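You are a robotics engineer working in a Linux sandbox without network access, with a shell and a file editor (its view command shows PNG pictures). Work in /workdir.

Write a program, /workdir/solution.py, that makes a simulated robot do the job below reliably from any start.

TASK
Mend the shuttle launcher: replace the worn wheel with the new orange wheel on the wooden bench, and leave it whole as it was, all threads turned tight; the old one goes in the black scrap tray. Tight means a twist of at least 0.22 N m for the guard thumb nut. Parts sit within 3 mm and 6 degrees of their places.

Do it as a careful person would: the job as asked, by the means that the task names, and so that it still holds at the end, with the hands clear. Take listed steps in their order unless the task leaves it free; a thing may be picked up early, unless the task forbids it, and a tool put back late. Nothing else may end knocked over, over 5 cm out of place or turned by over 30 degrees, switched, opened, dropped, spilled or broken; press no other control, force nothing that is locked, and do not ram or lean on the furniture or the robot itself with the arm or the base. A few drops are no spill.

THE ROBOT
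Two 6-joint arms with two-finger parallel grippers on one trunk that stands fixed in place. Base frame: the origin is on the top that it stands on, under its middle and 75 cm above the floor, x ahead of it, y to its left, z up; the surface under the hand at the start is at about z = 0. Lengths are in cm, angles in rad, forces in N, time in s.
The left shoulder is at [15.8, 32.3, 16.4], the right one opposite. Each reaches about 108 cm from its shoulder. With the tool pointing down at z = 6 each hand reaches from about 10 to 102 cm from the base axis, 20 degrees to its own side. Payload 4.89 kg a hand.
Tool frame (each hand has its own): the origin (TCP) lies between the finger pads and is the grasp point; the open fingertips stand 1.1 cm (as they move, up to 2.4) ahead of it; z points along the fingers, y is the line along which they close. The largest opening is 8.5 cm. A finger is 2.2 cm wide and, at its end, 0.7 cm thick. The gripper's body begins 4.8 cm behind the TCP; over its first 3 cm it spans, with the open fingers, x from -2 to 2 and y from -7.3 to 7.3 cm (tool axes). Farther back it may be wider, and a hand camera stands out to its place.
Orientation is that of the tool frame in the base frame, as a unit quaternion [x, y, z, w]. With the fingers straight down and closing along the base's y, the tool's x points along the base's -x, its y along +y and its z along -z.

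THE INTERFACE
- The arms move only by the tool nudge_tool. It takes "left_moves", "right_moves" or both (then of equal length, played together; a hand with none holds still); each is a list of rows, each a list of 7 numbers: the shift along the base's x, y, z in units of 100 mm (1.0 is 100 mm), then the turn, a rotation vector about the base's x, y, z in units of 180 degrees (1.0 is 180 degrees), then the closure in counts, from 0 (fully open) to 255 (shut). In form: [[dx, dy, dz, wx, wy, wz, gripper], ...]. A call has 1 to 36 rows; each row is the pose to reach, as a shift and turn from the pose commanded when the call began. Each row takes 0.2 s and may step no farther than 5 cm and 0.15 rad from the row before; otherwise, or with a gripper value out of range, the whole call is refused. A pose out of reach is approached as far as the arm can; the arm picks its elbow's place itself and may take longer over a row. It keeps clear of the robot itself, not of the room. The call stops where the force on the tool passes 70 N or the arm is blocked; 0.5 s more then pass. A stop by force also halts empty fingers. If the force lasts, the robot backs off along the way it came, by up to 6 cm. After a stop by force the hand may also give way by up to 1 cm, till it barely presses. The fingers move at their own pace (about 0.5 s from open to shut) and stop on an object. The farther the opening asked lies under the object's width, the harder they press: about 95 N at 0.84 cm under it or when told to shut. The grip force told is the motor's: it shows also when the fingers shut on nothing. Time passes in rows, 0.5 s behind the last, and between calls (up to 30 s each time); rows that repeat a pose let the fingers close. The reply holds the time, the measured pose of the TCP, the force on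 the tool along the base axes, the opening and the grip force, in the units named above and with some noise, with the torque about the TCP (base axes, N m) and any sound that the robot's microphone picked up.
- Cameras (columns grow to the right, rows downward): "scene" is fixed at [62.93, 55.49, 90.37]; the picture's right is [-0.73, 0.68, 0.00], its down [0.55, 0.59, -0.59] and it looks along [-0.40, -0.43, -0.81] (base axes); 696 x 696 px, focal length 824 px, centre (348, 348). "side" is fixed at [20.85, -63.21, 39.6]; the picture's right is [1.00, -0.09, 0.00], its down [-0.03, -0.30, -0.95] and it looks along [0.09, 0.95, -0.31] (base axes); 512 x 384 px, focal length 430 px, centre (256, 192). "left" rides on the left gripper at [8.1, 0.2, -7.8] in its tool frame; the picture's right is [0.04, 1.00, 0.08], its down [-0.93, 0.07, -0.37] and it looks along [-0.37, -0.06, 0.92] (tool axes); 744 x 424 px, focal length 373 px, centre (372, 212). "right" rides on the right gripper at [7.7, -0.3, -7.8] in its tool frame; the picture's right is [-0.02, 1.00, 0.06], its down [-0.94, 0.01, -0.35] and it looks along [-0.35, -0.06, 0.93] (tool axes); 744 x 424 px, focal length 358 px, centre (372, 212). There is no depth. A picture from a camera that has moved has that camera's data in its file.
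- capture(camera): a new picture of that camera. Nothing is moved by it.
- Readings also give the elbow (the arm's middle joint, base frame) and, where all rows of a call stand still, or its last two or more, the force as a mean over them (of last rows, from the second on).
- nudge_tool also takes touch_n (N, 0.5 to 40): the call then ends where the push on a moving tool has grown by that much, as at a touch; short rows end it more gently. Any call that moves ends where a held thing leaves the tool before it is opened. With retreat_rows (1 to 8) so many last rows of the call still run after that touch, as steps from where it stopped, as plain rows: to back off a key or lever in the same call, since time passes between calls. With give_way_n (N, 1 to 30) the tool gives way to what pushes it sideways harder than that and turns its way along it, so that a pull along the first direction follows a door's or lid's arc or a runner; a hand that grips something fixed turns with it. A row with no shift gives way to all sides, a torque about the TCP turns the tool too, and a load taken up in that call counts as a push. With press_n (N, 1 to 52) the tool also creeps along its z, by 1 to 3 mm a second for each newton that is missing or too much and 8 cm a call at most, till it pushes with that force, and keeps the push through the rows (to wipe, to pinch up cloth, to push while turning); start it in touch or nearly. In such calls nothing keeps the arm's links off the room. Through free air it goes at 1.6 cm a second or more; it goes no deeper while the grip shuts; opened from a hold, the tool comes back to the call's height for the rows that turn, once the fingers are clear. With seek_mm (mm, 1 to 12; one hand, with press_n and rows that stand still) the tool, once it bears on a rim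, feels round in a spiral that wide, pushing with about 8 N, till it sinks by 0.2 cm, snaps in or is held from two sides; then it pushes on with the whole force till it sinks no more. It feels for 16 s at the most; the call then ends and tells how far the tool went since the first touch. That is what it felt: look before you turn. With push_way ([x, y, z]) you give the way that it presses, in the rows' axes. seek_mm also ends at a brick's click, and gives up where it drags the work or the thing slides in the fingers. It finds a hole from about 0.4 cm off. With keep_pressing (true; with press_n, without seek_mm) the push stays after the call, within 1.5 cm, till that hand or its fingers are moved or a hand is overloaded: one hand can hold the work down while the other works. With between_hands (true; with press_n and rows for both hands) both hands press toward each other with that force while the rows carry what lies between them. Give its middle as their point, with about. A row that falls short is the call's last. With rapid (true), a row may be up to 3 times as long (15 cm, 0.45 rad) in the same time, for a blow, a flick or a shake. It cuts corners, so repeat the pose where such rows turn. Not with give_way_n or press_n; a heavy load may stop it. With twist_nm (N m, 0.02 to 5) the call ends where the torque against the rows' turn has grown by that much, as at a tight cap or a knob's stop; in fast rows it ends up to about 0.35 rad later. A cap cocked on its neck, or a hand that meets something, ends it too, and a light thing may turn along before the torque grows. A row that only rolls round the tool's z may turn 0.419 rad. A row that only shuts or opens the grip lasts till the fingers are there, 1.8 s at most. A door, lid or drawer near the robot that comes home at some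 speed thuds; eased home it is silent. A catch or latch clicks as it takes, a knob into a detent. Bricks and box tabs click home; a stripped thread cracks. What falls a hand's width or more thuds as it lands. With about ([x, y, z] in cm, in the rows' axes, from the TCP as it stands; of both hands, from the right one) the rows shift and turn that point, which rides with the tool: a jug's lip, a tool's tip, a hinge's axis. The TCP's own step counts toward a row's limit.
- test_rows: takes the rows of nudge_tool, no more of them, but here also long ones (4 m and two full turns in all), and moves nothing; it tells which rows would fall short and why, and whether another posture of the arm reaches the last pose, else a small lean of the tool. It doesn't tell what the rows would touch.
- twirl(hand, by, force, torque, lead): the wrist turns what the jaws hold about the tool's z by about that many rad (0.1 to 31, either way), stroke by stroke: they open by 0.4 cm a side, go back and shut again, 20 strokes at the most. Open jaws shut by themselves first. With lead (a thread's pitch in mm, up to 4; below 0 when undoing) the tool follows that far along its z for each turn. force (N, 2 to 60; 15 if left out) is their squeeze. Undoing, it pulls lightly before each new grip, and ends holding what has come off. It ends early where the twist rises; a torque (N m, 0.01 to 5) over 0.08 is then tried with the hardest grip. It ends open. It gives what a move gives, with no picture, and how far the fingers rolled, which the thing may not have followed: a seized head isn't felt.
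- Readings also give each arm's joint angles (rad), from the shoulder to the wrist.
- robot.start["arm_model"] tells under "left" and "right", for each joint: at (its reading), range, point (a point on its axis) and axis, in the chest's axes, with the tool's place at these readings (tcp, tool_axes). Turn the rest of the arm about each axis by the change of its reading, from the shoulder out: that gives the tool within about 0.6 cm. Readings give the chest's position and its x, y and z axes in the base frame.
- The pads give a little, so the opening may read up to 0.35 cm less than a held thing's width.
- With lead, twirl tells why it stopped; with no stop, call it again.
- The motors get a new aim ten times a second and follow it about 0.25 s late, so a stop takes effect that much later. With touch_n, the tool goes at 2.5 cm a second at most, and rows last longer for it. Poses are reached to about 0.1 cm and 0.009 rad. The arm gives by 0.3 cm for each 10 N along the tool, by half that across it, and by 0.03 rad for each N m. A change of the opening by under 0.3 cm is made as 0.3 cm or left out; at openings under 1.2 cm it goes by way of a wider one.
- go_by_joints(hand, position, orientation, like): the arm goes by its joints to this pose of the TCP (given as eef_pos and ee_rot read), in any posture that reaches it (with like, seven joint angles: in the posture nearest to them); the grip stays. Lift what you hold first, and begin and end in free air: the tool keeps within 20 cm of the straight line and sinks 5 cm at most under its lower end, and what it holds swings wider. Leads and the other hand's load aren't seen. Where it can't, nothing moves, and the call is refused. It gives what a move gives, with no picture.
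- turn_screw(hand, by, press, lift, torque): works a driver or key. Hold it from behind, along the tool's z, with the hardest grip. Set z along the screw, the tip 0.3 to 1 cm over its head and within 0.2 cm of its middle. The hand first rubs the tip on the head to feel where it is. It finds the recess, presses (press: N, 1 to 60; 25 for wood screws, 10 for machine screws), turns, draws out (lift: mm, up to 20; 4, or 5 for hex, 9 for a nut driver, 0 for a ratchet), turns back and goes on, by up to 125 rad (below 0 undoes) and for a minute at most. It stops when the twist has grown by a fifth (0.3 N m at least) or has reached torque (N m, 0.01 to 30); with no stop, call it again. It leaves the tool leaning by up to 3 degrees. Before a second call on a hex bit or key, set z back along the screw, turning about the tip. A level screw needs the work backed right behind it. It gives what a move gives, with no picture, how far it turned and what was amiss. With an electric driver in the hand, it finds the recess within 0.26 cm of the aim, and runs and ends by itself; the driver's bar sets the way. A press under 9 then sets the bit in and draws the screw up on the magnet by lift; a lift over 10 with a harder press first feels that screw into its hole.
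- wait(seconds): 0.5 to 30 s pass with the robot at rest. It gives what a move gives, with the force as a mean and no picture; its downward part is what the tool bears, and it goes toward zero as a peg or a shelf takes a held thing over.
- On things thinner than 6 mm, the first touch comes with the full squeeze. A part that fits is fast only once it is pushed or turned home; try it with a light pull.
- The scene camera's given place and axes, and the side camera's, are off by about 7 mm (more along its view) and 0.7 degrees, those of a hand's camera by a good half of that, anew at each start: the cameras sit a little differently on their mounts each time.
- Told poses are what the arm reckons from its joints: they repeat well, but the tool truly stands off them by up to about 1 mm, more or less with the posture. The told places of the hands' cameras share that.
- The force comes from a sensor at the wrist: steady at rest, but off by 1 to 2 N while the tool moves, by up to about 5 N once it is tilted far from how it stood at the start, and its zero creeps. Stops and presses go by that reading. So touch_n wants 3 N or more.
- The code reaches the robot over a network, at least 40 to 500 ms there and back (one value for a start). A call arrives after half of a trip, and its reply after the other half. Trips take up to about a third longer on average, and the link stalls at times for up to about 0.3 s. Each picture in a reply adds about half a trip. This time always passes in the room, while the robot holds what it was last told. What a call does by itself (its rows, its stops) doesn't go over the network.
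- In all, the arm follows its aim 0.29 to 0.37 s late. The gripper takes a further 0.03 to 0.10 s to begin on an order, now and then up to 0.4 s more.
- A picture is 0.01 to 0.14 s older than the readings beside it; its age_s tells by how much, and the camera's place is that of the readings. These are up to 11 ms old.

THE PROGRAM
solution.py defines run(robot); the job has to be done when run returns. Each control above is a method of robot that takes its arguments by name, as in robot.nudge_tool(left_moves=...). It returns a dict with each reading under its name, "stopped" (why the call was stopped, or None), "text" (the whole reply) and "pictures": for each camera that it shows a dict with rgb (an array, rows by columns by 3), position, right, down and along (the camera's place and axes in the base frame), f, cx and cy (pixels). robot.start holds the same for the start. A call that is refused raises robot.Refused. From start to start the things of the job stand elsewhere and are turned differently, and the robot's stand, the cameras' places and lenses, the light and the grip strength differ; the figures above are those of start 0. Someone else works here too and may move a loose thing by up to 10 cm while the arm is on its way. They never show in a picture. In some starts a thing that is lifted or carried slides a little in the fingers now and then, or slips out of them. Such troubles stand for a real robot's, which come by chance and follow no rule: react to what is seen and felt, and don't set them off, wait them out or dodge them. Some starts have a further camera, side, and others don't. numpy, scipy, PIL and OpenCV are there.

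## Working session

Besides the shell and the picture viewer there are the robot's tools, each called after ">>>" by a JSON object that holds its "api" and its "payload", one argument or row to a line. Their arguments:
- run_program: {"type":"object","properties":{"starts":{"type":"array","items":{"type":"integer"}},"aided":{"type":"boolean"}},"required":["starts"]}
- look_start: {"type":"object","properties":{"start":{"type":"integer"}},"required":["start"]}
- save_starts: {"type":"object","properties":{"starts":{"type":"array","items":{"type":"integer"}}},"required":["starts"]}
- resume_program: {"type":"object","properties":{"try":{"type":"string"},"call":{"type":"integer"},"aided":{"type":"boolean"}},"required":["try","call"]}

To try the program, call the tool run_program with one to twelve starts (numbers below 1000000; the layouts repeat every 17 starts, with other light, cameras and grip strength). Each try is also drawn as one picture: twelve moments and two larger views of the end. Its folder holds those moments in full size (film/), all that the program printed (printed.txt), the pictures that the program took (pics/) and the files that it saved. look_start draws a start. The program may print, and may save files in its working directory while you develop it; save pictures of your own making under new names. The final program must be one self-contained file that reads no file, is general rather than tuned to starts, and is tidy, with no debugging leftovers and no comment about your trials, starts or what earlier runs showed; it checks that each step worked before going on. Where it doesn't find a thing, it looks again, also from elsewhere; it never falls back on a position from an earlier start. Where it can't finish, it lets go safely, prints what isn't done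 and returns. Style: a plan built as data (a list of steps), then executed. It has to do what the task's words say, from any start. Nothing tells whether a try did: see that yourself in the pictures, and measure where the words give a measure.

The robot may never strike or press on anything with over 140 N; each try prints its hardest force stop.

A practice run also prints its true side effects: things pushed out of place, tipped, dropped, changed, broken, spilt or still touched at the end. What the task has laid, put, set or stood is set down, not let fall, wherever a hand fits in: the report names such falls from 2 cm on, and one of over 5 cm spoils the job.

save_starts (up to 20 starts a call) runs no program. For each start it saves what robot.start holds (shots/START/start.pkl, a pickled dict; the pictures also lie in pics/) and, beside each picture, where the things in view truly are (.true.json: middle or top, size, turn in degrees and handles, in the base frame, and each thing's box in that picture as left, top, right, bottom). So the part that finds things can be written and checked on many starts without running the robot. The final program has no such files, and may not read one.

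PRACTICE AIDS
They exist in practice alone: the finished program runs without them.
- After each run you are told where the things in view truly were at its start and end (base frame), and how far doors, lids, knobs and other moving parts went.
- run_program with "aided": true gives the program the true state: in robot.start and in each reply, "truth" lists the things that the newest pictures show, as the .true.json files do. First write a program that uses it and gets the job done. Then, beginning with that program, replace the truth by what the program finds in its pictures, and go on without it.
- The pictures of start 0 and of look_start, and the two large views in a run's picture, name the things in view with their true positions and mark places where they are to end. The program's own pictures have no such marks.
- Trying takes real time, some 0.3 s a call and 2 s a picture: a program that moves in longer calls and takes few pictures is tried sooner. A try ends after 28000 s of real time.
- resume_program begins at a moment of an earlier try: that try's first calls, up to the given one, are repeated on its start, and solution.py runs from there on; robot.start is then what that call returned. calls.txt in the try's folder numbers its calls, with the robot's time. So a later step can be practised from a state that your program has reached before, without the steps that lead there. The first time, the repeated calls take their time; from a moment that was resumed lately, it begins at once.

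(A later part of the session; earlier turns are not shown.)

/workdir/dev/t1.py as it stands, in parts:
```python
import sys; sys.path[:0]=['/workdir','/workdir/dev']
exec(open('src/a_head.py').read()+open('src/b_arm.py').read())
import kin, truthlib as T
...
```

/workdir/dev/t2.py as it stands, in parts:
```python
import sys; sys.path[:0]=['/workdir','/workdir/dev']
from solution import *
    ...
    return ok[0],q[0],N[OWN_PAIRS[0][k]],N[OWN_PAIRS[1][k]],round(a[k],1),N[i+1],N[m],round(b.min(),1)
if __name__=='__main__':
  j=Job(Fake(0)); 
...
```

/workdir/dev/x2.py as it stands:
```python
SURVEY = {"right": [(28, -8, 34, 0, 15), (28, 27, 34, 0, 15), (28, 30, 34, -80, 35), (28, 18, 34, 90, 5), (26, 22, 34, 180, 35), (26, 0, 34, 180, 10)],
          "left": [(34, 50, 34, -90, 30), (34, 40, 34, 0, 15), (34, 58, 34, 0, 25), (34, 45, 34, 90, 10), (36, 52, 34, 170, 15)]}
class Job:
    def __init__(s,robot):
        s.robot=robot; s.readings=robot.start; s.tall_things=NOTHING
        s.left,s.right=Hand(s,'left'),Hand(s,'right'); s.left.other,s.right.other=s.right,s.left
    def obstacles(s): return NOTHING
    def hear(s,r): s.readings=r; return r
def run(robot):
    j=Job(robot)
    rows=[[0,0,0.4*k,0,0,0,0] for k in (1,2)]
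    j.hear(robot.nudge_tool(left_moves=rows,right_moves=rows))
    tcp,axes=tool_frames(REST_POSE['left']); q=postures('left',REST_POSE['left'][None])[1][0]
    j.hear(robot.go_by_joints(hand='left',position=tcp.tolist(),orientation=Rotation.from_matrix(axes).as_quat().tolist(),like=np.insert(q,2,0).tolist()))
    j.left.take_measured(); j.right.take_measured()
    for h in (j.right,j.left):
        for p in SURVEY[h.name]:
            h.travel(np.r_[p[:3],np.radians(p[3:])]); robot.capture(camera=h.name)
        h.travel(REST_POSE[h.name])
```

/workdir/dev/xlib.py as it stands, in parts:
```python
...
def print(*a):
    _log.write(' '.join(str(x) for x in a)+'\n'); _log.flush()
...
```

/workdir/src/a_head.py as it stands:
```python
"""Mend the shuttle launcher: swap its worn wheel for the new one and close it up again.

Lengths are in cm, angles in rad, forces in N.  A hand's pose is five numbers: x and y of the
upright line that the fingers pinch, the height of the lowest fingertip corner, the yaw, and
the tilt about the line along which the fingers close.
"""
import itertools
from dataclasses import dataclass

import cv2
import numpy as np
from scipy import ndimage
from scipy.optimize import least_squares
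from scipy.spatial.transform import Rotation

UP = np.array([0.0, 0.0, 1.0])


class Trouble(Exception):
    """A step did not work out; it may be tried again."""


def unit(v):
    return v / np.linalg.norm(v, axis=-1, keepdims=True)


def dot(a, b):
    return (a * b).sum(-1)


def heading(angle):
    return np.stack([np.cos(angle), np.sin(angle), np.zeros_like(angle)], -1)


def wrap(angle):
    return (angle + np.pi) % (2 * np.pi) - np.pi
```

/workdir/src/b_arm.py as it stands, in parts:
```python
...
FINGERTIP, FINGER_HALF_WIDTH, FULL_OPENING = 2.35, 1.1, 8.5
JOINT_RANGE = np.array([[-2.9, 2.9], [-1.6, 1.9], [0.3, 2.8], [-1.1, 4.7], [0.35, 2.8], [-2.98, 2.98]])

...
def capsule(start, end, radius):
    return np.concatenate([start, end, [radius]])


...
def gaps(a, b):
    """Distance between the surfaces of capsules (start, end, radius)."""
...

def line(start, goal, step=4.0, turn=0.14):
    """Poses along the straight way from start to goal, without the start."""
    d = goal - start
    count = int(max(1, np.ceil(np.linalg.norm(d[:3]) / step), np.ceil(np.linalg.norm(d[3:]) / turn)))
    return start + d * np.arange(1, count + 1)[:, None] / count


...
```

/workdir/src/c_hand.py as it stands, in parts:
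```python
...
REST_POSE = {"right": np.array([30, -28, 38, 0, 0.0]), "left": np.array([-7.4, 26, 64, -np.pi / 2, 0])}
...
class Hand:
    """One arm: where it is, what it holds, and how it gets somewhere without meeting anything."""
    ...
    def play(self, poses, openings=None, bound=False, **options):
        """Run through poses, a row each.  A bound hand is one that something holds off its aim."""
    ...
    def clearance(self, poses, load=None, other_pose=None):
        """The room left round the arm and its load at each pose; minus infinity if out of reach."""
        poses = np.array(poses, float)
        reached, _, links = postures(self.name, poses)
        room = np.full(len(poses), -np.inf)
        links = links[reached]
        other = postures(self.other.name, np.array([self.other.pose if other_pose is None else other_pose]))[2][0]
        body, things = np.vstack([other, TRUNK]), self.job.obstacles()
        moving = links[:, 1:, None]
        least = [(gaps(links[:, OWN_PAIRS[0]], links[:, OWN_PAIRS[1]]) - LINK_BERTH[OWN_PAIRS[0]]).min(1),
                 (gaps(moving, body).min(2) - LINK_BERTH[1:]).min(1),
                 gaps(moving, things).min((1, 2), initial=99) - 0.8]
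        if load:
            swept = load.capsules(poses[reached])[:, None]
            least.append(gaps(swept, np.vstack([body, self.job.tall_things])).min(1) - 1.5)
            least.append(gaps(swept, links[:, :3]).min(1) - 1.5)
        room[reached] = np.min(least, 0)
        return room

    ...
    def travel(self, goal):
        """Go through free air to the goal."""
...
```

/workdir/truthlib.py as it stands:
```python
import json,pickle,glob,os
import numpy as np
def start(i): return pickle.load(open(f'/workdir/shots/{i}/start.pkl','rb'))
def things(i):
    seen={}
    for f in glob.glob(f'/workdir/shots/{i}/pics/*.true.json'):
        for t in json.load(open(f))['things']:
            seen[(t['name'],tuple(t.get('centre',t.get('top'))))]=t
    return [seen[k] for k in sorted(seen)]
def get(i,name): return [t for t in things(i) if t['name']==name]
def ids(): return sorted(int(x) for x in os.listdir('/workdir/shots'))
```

View /workdir/v/a.jpg

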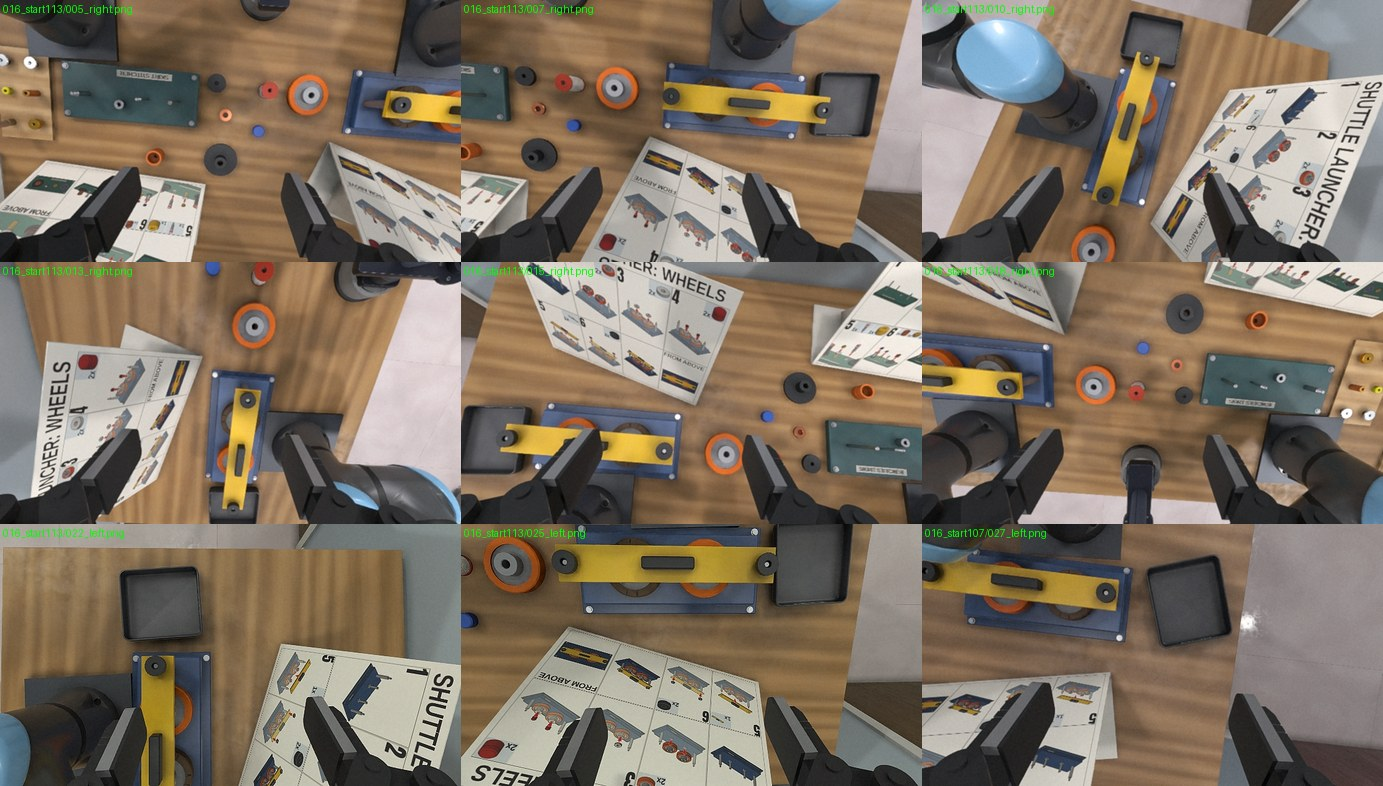

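View /workdir/runs/016_start113/film.png

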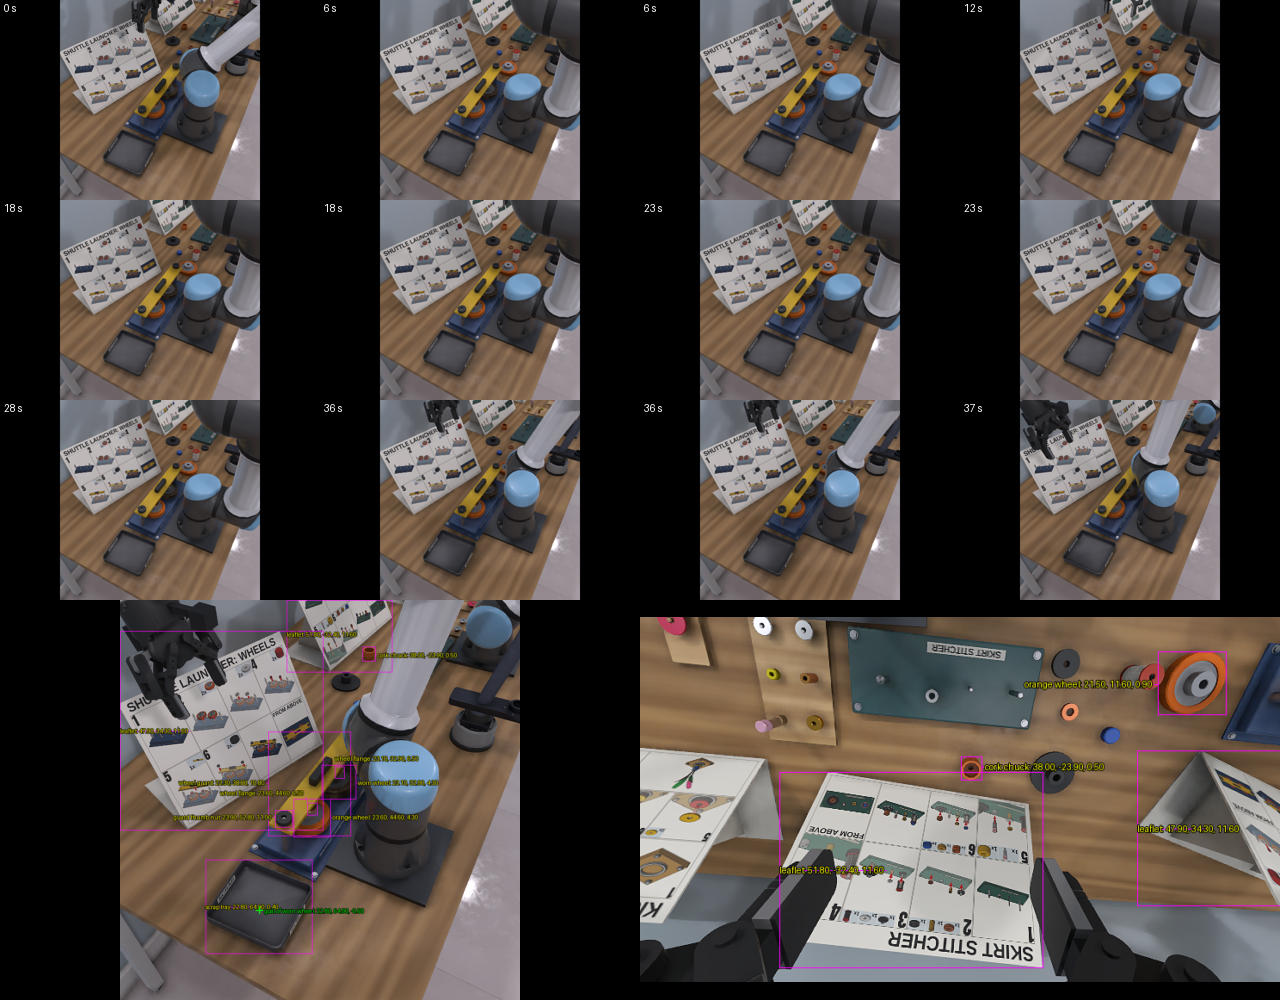

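```bash
cd /workdir; python3 - <<'E'
import re
s=open('src/b_arm.py').read()
s=s.replace('''def line(start''','''def shoulder_gaps(shoulders, points):
    """Distance from points to the flat-ended drum round each shoulder capsule."""
    axis = unit(shoulders[:, 3:6] - shoulders[:, :3])[:, None]
    offset = points - shoulders[:, None, :3]
    along = dot(offset, axis)
    across = np.linalg.norm(offset - along[..., None] * axis, axis=-1)
    return np.maximum(abs(along - DRUM_LENGTH / 2) - DRUM_LENGTH / 2, across - DRUM_RADIUS)


def line(start''')
s=s.replace("JOINT_RANGE =","DRUM_RADIUS, DRUM_LENGTH = 6.3, 17.2\nJOINT_RANGE =")
open('src/b_arm.py','w').write(s)
s=open('src/c_hand.py').read()
s=s.replace("""                 gaps(moving, things).min((1, 2), initial=99) - 0.8]""","""                 gaps(moving[:, 1:], things).min((1, 2), initial=99) - 0.8,
                 shoulder_gaps(links[:, 1], self.job.high_points()).min(1, initial=99) * 4 - 1.6]""")
open('src/c_hand.py','w').write(s)
E
cat > dev/t3.py <<'E'
import sys; sys.path[:0]=['/workdir','/workdir/dev']
exec(''.join(open('src/'+f).read() for f in ('a_head.py','b_arm.py','c_hand.py')))
import truthlib as T
np.set_printoptions(precision=1,suppress=True,linewidth=200)
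def alltruth(i,name):
    o=[]
    for k in [k for k in T.ids() if k%17==i]:
        for t in T.get(k,name):
            c=np.array(t.get('centre',t.get('top')))
            if all(np.linalg.norm(c-u['c'])>2 for u in o): o.append(dict(t,c=c))
    return o
class Job:
    def __init__(s,i):
        s.readings=T.start(0); s.left,s.right=Hand(s,'left'),Hand(s,'right'); s.left.other,s.right.other=s.right,s.left
        s.left.pose,s.right.pose=REST_POSE['left'],REST_POSE['right']
        g=alltruth(i,'wheel guard')[0]; s.s=g['size'][0]/30; s.al=heading(np.radians(g['yaw']+180)); s.ac=np.cross(s.al,UP)
        s.o=g['c']-UP*11.27*s.s; s.guard=True
        L=[]
        for t in alltruth(i,'leaflet'):
            w,d,h=t['size']; a=heading(np.radians(t['yaw'])); n=heading(np.radians(t['yaw']+90))
            for f in np.linspace(-.5,.5,8): c=t['c']+f*(n*d+UP*h); L.append(capsule(c-a*w/2,c+a*w/2,1))
        s.tall_things=np.array(L).reshape(-1,7)
    def P(s,a,c,h): return s.o+s.s*(a*s.al+c*s.ac+h*UP)
    def obstacles(s):
        P=s.P; L=[capsule(P(a,0,3),P(a,0,10.8),1.0) for a in(-13.5,13.5)]+[capsule(P(-11,0,.5),P(11,0,.5),4.7*s.s)]
        if s.guard: L+=[capsule(P(-13.5,0,8.2),P(13.5,0,8.2),2.45*s.s),capsule(P(-2.5,0,11.8),P(2.5,0,11.8),.9)]
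        return np.vstack([L,s.tall_things])
    def high_points(s):
        P=s.P; L=[P(a,-1.5,12.2) for a in(-13.5,13.5)]
        if s.guard: L+=[P(a,-2.4,10.65) for a in np.arange(-15,15.1,1)]+[P(a,-.8,12.65) for a in range(-3,4)]
        return np.array(L)
Y=np.radians(np.arange(-300,301,5))
def spans(h,p,t,dz=(0,1)):
    c=np.min([h.clearance(np.column_stack([np.tile(p+UP*d,(len(Y),1)),Y,0*Y+np.radians(t)])) for d in dz],0)
    lab,n=ndimage.label(c>0)
    if not n: return 0,0,0
    k=np.argmax(np.bincount(lab)[1:])+1; y=np.degrees(Y[lab==k]); return round(y[-1]-y[0]+.1),round(y[0]),round(y[-1])
if __name__=='__main__':
  for i in range(17):
    j=Job(i); p=j.P(13.5,0,10.9)
    print(i,p,len(j.tall_things)//8,'R',[spans(j.right,p,t)[0] for t in (0,10,20,30,40,50,60)],'L',[spans(j.left,p,t)[0] for t in (0,10,20,30,40,50,60)],[spans(j.left,p,-t)[0] for t in (10,20,30,40)],'near',spans(j.right,j.P(-13.5,0,10.9),0)[0])
E
python3 dev/t3.py
```

```text
0 [28.1 25.8 11.2] 1 R [335, 340, 340, 340, 150, 130, 120] L [335, 340, 345, 250, 225, 215, 160] [335, 325, 145, 55] near 340
1 [25.5 56.9 10.2] 1 R [0, 0, 0, 15, 35, 45, 25] L [0, 0, 55, 95, 95, 95, 55] [0, 55, 95, 95] near 335
2 [24.5 48.6 10.2] 1 R [0, 35, 65, 70, 65, 70, 45] L [0, 45, 105, 120, 120, 125, 85] [45, 105, 120, 105] near 335
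3 [27.3 53.3 10.7] 1 R [0, 0, 10, 45, 55, 55, 30] L [0, 90, 125, 130, 125, 120, 80] [90, 125, 130, 115] near 335
4 [30.5 60.4 11.6] 0 R [0, 0, 0, 0, 0, 20, 5] L [0, 145, 160, 165, 150, 140, 80] [145, 160, 155, 120] near 335
5 [24.5 51.3 10.4] 2 R [0, 0, 45, 60, 60, 60, 45] L [0, 0, 0, 70, 80, 85, 45] [0, 0, 70, 80] near 340
6 [23.8 23.1 11. ] 1 R [335, 335, 335, 335, 335, 155, 110] L [340, 340, 260, 235, 215, 205, 155] [330, 170, 140, 60] near 335
7 [29.9 54.2 10.7] 0 R [0, 0, 0, 35, 45, 55, 30] L [335, 225, 200, 175, 165, 155, 105] [205, 165, 140, 115] near 335
8 [26.6 44.7 11.1] 1 R [0, 75, 80, 80, 80, 80, 55] L [0, 130, 155, 145, 135, 135, 90] [130, 140, 130, 100] near 340
9 [22.2 54.  10.5] 1 R [0, 0, 15, 45, 55, 60, 30] L [0, 0, 0, 40, 65, 70, 30] [0, 0, 40, 65] near 335
10 [26.1 44.2  9.7] 1 R [335, 90, 85, 85, 85, 80, 50] L [0, 150, 175, 155, 150, 150, 115] [135, 135, 125, 95] near 335
11 [23.8 52.8 10.4] 2 R [0, 0, 25, 45, 55, 60, 0] L [0, 0, 0, 40, 65, 70, 30] [0, 0, 40, 65] near 340
12 [22.4 26.2 11. ] 1 R [340, 340, 340, 340, 170, 135, 120] L [335, 245, 230, 200, 195, 185, 140] [155, 145, 130, 55] near 335
13 [23.4 46.6  9.9] 2 R [0, 70, 75, 80, 75, 75, 50] L [0, 0, 100, 110, 115, 115, 80] [0, 100, 110, 105] near 335
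14 [21.  53.6  9.7] 1 R [0, 0, 25, 50, 55, 60, 40] L [0, 0, 0, 0, 50, 60, 5] [0, 0, 0, 50] near 340
15 [30.8 45.9 10.7] 1 R [0, 55, 70, 75, 70, 70, 5] L [335, 295, 250, 225, 205, 200, 150] [165, 155, 135, 100] near 335
16 [27.7 30.2 10.5] 1 R [335, 335, 335, 150, 125, 115, 65] L [335, 340, 245, 220, 205, 200, 80] [330, 160, 135, 60] near 340
```

```bash
cd /workdir; cat > dev/t4.py <<'E'
from t3 import *
for i in range(17):
    j=Job(i); p=j.P(13.5,0,10.9)
    w=alltruth(i,'worn wheel')[0]['c']; tr=alltruth(i,'black scrap tray')[0]['c']; nw=min(alltruth(i,'orange wheel'),key=lambda t:t['c'][2])['c']
    a=[spans(j.right,p,-t)[0] for t in (10,20,25,30,35,40,45)]
    g=[int(max(j.right.clearance([[*j.P(0,0,10.9+d),np.arctan2(j.al[1],j.al[0])-np.pi,np.radians(t)] for d in (0,5)]).min(),-9)) for t in (0,15,30)]
    j.guard=False
    print(i,'nutR-',a,'guard',g,'worn R',[spans(j.right,w,t,(0,12))[0] for t in (0,15,30,40,-20)],'L',[spans(j.left,w,t,(0,5,10))[0] for t in (0,15,30,40)],'tray R',[spans(j.right,tr,t,(2,10))[0] for t in (0,15,30,40)],'L',[spans(j.left,tr,t,(2,15))[0] for t in (0,15,30)],'new',[spans(j.right,nw,t,(0,14))[0] for t in (0,15,30)])
E
cd dev; python3 - <<'E'
import os; os.chdir('/workdir'); import sys; sys.path.insert(0,'/workdir/dev'); exec(open('dev/t4.py').read())
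E
```

```text
0 nutR- [335, 335, 330, 330, 330, 160, 140] guard [1, 1, 1] worn R [165, 110, 115, 120, 190] L [165, 185, 185, 180] tray R [335, 335, 70, 45] L [0, 100, 110] new [315, 340, 105]
1 nutR- [0, 0, 0, 30, 45, 15, 15] guard [-9, 1, 2] worn R [0, 30, 60, 65, 85] L [50, 60, 75, 75] tray R [0, 0, 0, 0] L [340, 340, 260] new [155, 105, 80]
2 nutR- [75, 100, 95, 100, 100, 40, 45] guard [1, 2, 2] worn R [145, 165, 70, 10, 100] L [145, 105, 55, 45] tray R [0, 0, 0, 0] L [340, 175, 155] new [335, 340, 340]
3 nutR- [0, 25, 65, 75, 75, 30, 30] guard [1, 1, 2] worn R [0, 60, 70, 75, 125] L [0, 75, 90, 90] tray R [0, 0, 0, 0] L [335, 340, 255] new [335, 335, 335]
4 nutR- [0, 0, 0, 0, 0, 0, 5] guard [-9, 1, 1] worn R [0, 0, 35, 50, 0] L [335, 120, 90, 95] tray R [0, 0, 0, 0] L [175, 340, 310] new [300, 335, 180]
5 nutR- [0, 70, 80, 85, 85, 45, 40] guard [1, 1, 2] worn R [0, 80, 80, 80, 120] L [0, 55, 70, 75] tray R [0, 0, 0, 0] L [340, 270, 210] new [335, 250, 165]
6 nutR- [335, 335, 330, 330, 325, 175, 170] guard [1, 1, 1] worn R [335, 195, 195, 165, 120] L [335, 130, 130, 140] tray R [335, 340, 125, 75] L [0, 110, 150] new [270, 315, 100]
7 nutR- [0, 0, 40, 70, 70, 25, 25] guard [1, 1, 1] worn R [155, 70, 40, 10, 95] L [155, 90, 80, 80] tray R [0, 0, 0, 0] L [335, 340, 275] new [340, 340, 340]
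8 nutR- [160, 135, 130, 130, 125, 60, 55] guard [1, 1, 1] worn R [335, 105, 105, 100, 180] L [60, 105, 110, 120] tray R [0, 0, 0, 0] L [335, 170, 150] new [335, 250, 115]
9 nutR- [0, 20, 45, 60, 65, 30, 25] guard [1, 1, 1] worn R [160, 180, 15, 10, 90] L [0, 65, 35, 50] tray R [0, 0, 0, 0] L [335, 295, 245] new [340, 205, 105]
10 nutR- [155, 135, 135, 130, 130, 60, 50] guard [1, 1, 2] worn R [150, 100, 100, 100, 170] L [0, 90, 100, 105] tray R [0, 0, 0, 15] L [335, 205, 170] new [335, 335, 340]
11 nutR- [0, 45, 60, 70, 75, 40, 40] guard [1, 1, 1] worn R [335, 190, 35, 20, 65] L [0, 65, 35, 55] tray R [0, 0, 0, 0] L [335, 250, 215] new [340, 340, 275]
12 nutR- [335, 330, 330, 330, 265, 125, 115] guard [1, 1, 1] worn R [170, 115, 115, 120, 190] L [170, 185, 185, 185] tray R [220, 140, 105, 70] L [0, 35, 95] new [275, 340, 145]
13 nutR- [105, 105, 110, 105, 85, 55, 50] guard [1, 2, 2] worn R [140, 95, 95, 95, 150] L [0, 70, 85, 95] tray R [0, 0, 0, 0] L [335, 205, 170] new [340, 340, 265]
14 nutR- [0, 25, 45, 60, 65, 30, 30] guard [0, 0, 1] worn R [140, 130, 40, 0, 95] L [0, 50, 35, 25] tray R [0, 0, 0, 0] L [335, 265, 210] new [335, 285, 260]
15 nutR- [110, 145, 145, 140, 130, 50, 45] guard [1, 1, 1] worn R [340, 190, 200, 75, 105] L [340, 130, 100, 95] tray R [0, 0, 0, 0] L [340, 255, 225] new [335, 335, 150]
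16 nutR- [335, 335, 335, 310, 280, 130, 90] guard [1, 1, 1] worn R [155, 180, 190, 190, 110] L [155, 140, 115, 95] tray R [335, 90, 85, 50] L [0, 105, 145] new [230, 340, 115]
```

```bash
cd /workdir; cat runs/016_start113/pics/010_right.json; echo; python3 -c "
import truthlib as T
p=T.start(3)['pictures']['right']; print({k:v for k,v in p.items() if k!='rgb'},p['rgb'].dtype)"
cat > src/d_view.py <<'E'
# ---------------------------------------------------------------- cameras

class View:
    """A picture of a hand camera.  The mount is how that camera truly sits against its told place."""

    def __init__(self, picture, tcp, tool_axes, opening, mount):
        self.rgb = np.ascontiguousarray(picture["rgb"], np.uint8)
        self.told_place = np.array(picture["position"], float)
        self.told_turn = Rotation.from_matrix(np.column_stack([picture[k] for k in ("right", "down", "along")]))
        self.focal, self.middle = picture["f"], np.array([picture["cx"], picture["cy"]]) - 0.5
        self.tcp, self.tool_axes, self.opening = tcp, tool_axes, opening
        self.remount(mount)

    def remount(self, mount):
        self.place = self.told_place + self.told_turn.apply(mount[:3])
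        self.axes = (self.told_turn * Rotation.from_rotvec(mount[3:])).as_matrix()

    def project(self, points):
        local = (points - self.place) @ self.axes
        return self.middle + self.focal * local[..., :2] / np.maximum(local[..., 2:], 0.1)

    def rays(self, pixels):
        return unit(np.column_stack([(pixels - self.middle) / self.focal, np.ones(len(pixels))]) @ self.axes.T)

    def unhidden(self):
        """Where the hand's own fingers do not cover the picture."""
        mask = np.ones(self.rgb.shape[:2], np.uint8)
        inner = self.opening / 2
        outline = [(inner - 0.2, 2.6), (inner + 1.2, 2.6), (inner + 2.4, -1.5), (inner - 0.3, -3), (7.5, -5)]
        for side in (-1, 1):
            corners = np.array([(x, side * y, z) for y, z in outline for x in (-1.5, 1.5)])
            pixels = self.project(self.tcp + corners @ self.tool_axes.T)
            cv2.fillConvexPoly(mask, cv2.convexHull(pixels.astype(np.int32)), 0)
        return mask


def crossings(a, b, pixels_a, pixels_b):
    """Where the rays of two views pass each other, and by how many pixels they miss."""
    ray_a, ray_b, base = a.rays(pixels_a), b.rays(pixels_b), b.place - a.place
    normal = np.cross(ray_a, ray_b)
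    depth = dot(np.cross(base, ray_b), normal) / dot(normal, normal)
    return a.place + depth[:, None] * ray_a, a.focal * (unit(normal) @ base) / np.maximum(depth, 5)


def calibrate(views):
    """Find the mount that makes the views agree; also gives the points that two views share."""
    sift = cv2.SIFT_create(contrastThreshold=0.02, enable_precise_upscale=True)
    features = [sift.detectAndCompute(cv2.cvtColor(v.rgb, cv2.COLOR_RGB2GRAY), v.unhidden()) for v in views]
    pairs = []
    for (a, (keys_a, looks_a)), (b, (keys_b, looks_b)) in itertools.combinations(zip(views, features), 2):
        if min(len(keys_a), len(keys_b)) < 10 or np.linalg.norm(a.place - b.place) < 6:
            continue
        matches = [m for m, n in cv2.BFMatcher().knnMatch(looks_a, looks_b, k=2) if m.distance < 0.8 * n.distance]
        pixels = np.array([keys_a[m.queryIdx].pt + keys_b[m.trainIdx].pt for m in matches]).reshape(-1, 4)
        pixels = np.unique(pixels, axis=0)
        points, miss = crossings(a, b, pixels[:, :2], pixels[:, 2:])
        sound = (abs(miss) < 25) & (points[:, 2] > -6) & (points[:, 2] < 32)
        pairs.append((a, b, pixels[sound, :2], pixels[sound, 2:]))

    def misses(mount):
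        for view in views:
            view.remount(mount)
        return np.concatenate([crossings(*pair)[1] for pair in pairs] + [mount / np.repeat([2.0, 0.03], 3)])

    mount = np.zeros(6)
    for slack in (4.0, 1.0, 0.4):
        mount = least_squares(misses, mount, loss="cauchy", f_scale=slack, x_scale=np.repeat([1, 0.02], 3)).x
    agreed = abs(misses(mount)[:-6]) < 0.8
    if agreed.sum() < 40:
        raise Trouble("the pictures do not fit together")
    return mount, np.vstack([crossings(*pair)[0] for pair in pairs])[agreed]


E
cat > dev/vl.py <<'E'
import sys,glob,json,os,time; sys.path[:0]=['/workdir','/workdir/dev']; os.chdir('/workdir')
exec(''.join(open(f).read() for f in sorted(glob.glob('src/*.py'))))
np.set_printoptions(precision=2,suppress=True,linewidth=200)
def load(f,opening=8.5,mount=np.zeros(6)):
    p=json.load(open(f[:-4]+'.json')); p=p.get('camera',p) if isinstance(p.get('camera'),dict) else p
    p['rgb']=cv2.imread(f)[...,::-1]
    h=f[:-4].split('_')[-1]
    return p,h
def views(run,hand):
    out=[]
    for f in sorted(glob.glob(f'{run}/pics/*_{hand}.png'))[1:]:
        p,h=load(f); A=np.column_stack([p[k] for k in ('right','down','along')])
        M=np.array([[0,-.935,-.36],[1,0,-.06],[.06,-.36,.93]]); R=Rotation.from_matrix(A@M.T).as_matrix()
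        out.append(View(p,p['position']-R@[7.9,0,-7.8],R,8.5,np.zeros(6)))
    return out
E
cat > dev/t5.py <<'E'
from vl import *
for run in sorted(glob.glob('runs/016*')):
    for hand in ('right','left'):
        V=views(run,hand); t=time.time()
        try: m,P=calibrate(V)
        except Exception as e: print(e); continue
        print(run,hand,len(V),m[:3],np.degrees(m[3:]),len(P),(P[:,2]>14).sum(),round(time.time()-t,1))
        if hand=='right':
          o=[]
          for k in range(len(V)):
            m2,_=calibrate(V[:k]+V[k+1:]); o.append(np.r_[m2[:3]-m[:3],np.degrees(m2[3:]-m[3:])])
          print('   jack',np.std(o,0)*np.sqrt(5))
E
python3 dev/t5.py
```

```text
{"position": [28.0, 30.81, 47.73], "right": [0.9748, 0.2193, 0.042], "down": [0.2232, -0.9563, -0.1889], "along": [-0.0013, 0.1935, -0.9811], "f": 313.0, "cx": 372.0, "cy": 212.0, "age_s": 0.033}
{'position': array([30.84,  5.27, 43.02]), 'right': array([-0.0341,  0.9978,  0.0568]), 'down': array([0.897 , 0.0055, 0.442 ]), 'along': array([ 0.4407,  0.066 , -0.8952]), 'f': 393.2, 'cx': 372.0, 'cy': 212.0, 'age_s': 0.033} uint8
runs/016_start102 right 6 [ 0.32 -0.42  0.89] [ 0.17  0.21 -0.22] 212 2 0.5
   jack [0.05 0.09 0.14 0.1  0.05 0.08]
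runs/016_start102 left 5 [ 0.14  0.1  -0.23] [-0.4  -0.01  0.07] 63 0 0.4
runs/016_start107 right 6 [ 0.43  0.05 -0.29] [-0.18 -0.06 -0.13] 420 56 0.6
   jack [0.04 0.03 0.1  0.04 0.04 0.1 ]
runs/016_start107 left 3 [-0.21  0.34 -0.28] [-0.01  0.13  0.01] 97 6 0.2
runs/016_start113 right 6 [ 0.56 -0.09 -0.  ] [-0.25 -0.11  0.22] 760 183 0.7
   jack [0.02 0.03 0.15 0.07 0.02 0.12]
the pictures do not fit together
runs/016_start115 right 6 [ 0.17 -0.31 -0.47] [ 0.49 -0.13 -0.32] 529 46 0.7
   jack [0.04 0.09 0.09 0.12 0.03 0.09]
runs/016_start115 left 4 [ 0.17  0.57 -0.36] [-0.19 -0.   -0.54] 84 11 0.3
```

```bash
cd /workdir; python3 - <<'E'
s=open('dev/x2.py').read()
a=s.index('SURVEY ='); b=s.index('class Job')
s=s[:a]+'''SURVEY = {"right": [(32, -8, 34, 0, 10), (24, 8, 22, 0, 35), (28, 27, 34, 0, 15), (28, 34, 34, -80, 35), (26, 8, 28, -90, 25), (28, 18, 34, 90, 5), (26, 22, 34, 180, 30), (26, 0, 34, 180, 15), (24, 14, 22, 130, 0)]}
'''+s[b:]
s=s.replace("for h in (j.right,j.left):","for h in (j.right,):").replace("; robot.capture","; h.play([h.pose]*2); robot.capture").replace("        h.travel(REST_POSE[h.name])\n","")
s=s.replace("    def hear","    def high_points(s): return np.zeros((0,3))\n    def hear")
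open('dev/x2.py','w').write(s)
E
cat src/a_head.py src/b_arm.py src/c_hand.py dev/x2.py > solution.py; python3 dev/fake.py | cut -c1-200; python3 -c "
import truthlib as T
for i in range(17): print([t['size'] for t in T.get(i,'scrap tray')][:1],[round(t['size'][0]/30,2) for t in T.get(i,'wheel guard')][:1],end='; ')"
```

```text
19 30.799999999999994 0.02694225311279297
19 30.999999999999996 0.02603936195373535
19 31.399999999999995 0.024846553802490234
[[13.5, 14.9, 2.8]] [1.02]; [] [0.99]; [] [0.96]; [] [0.99]; [] [1.07]; [[14.0, 15.3, 2.7]] [0.97]; [[13.3, 14.1, 2.7]] [1.04]; [[13.3, 14.6, 2.6]] [1.0]; [] [1.02]; [] [1.01]; [[13.0, 14.3, 2.6]] [0.97]; [[13.8, 15.2, 2.6]] [1.04]; [[14.7, 14.5, 2.8]] [1.03]; [[14.1, 14.9, 2.7]] [0.94]; [[13.2, 15.6, 2.7]] [0.93]; [] [1.03]; [[14.6, 15.5, 3.0]] [1.01]; 
```

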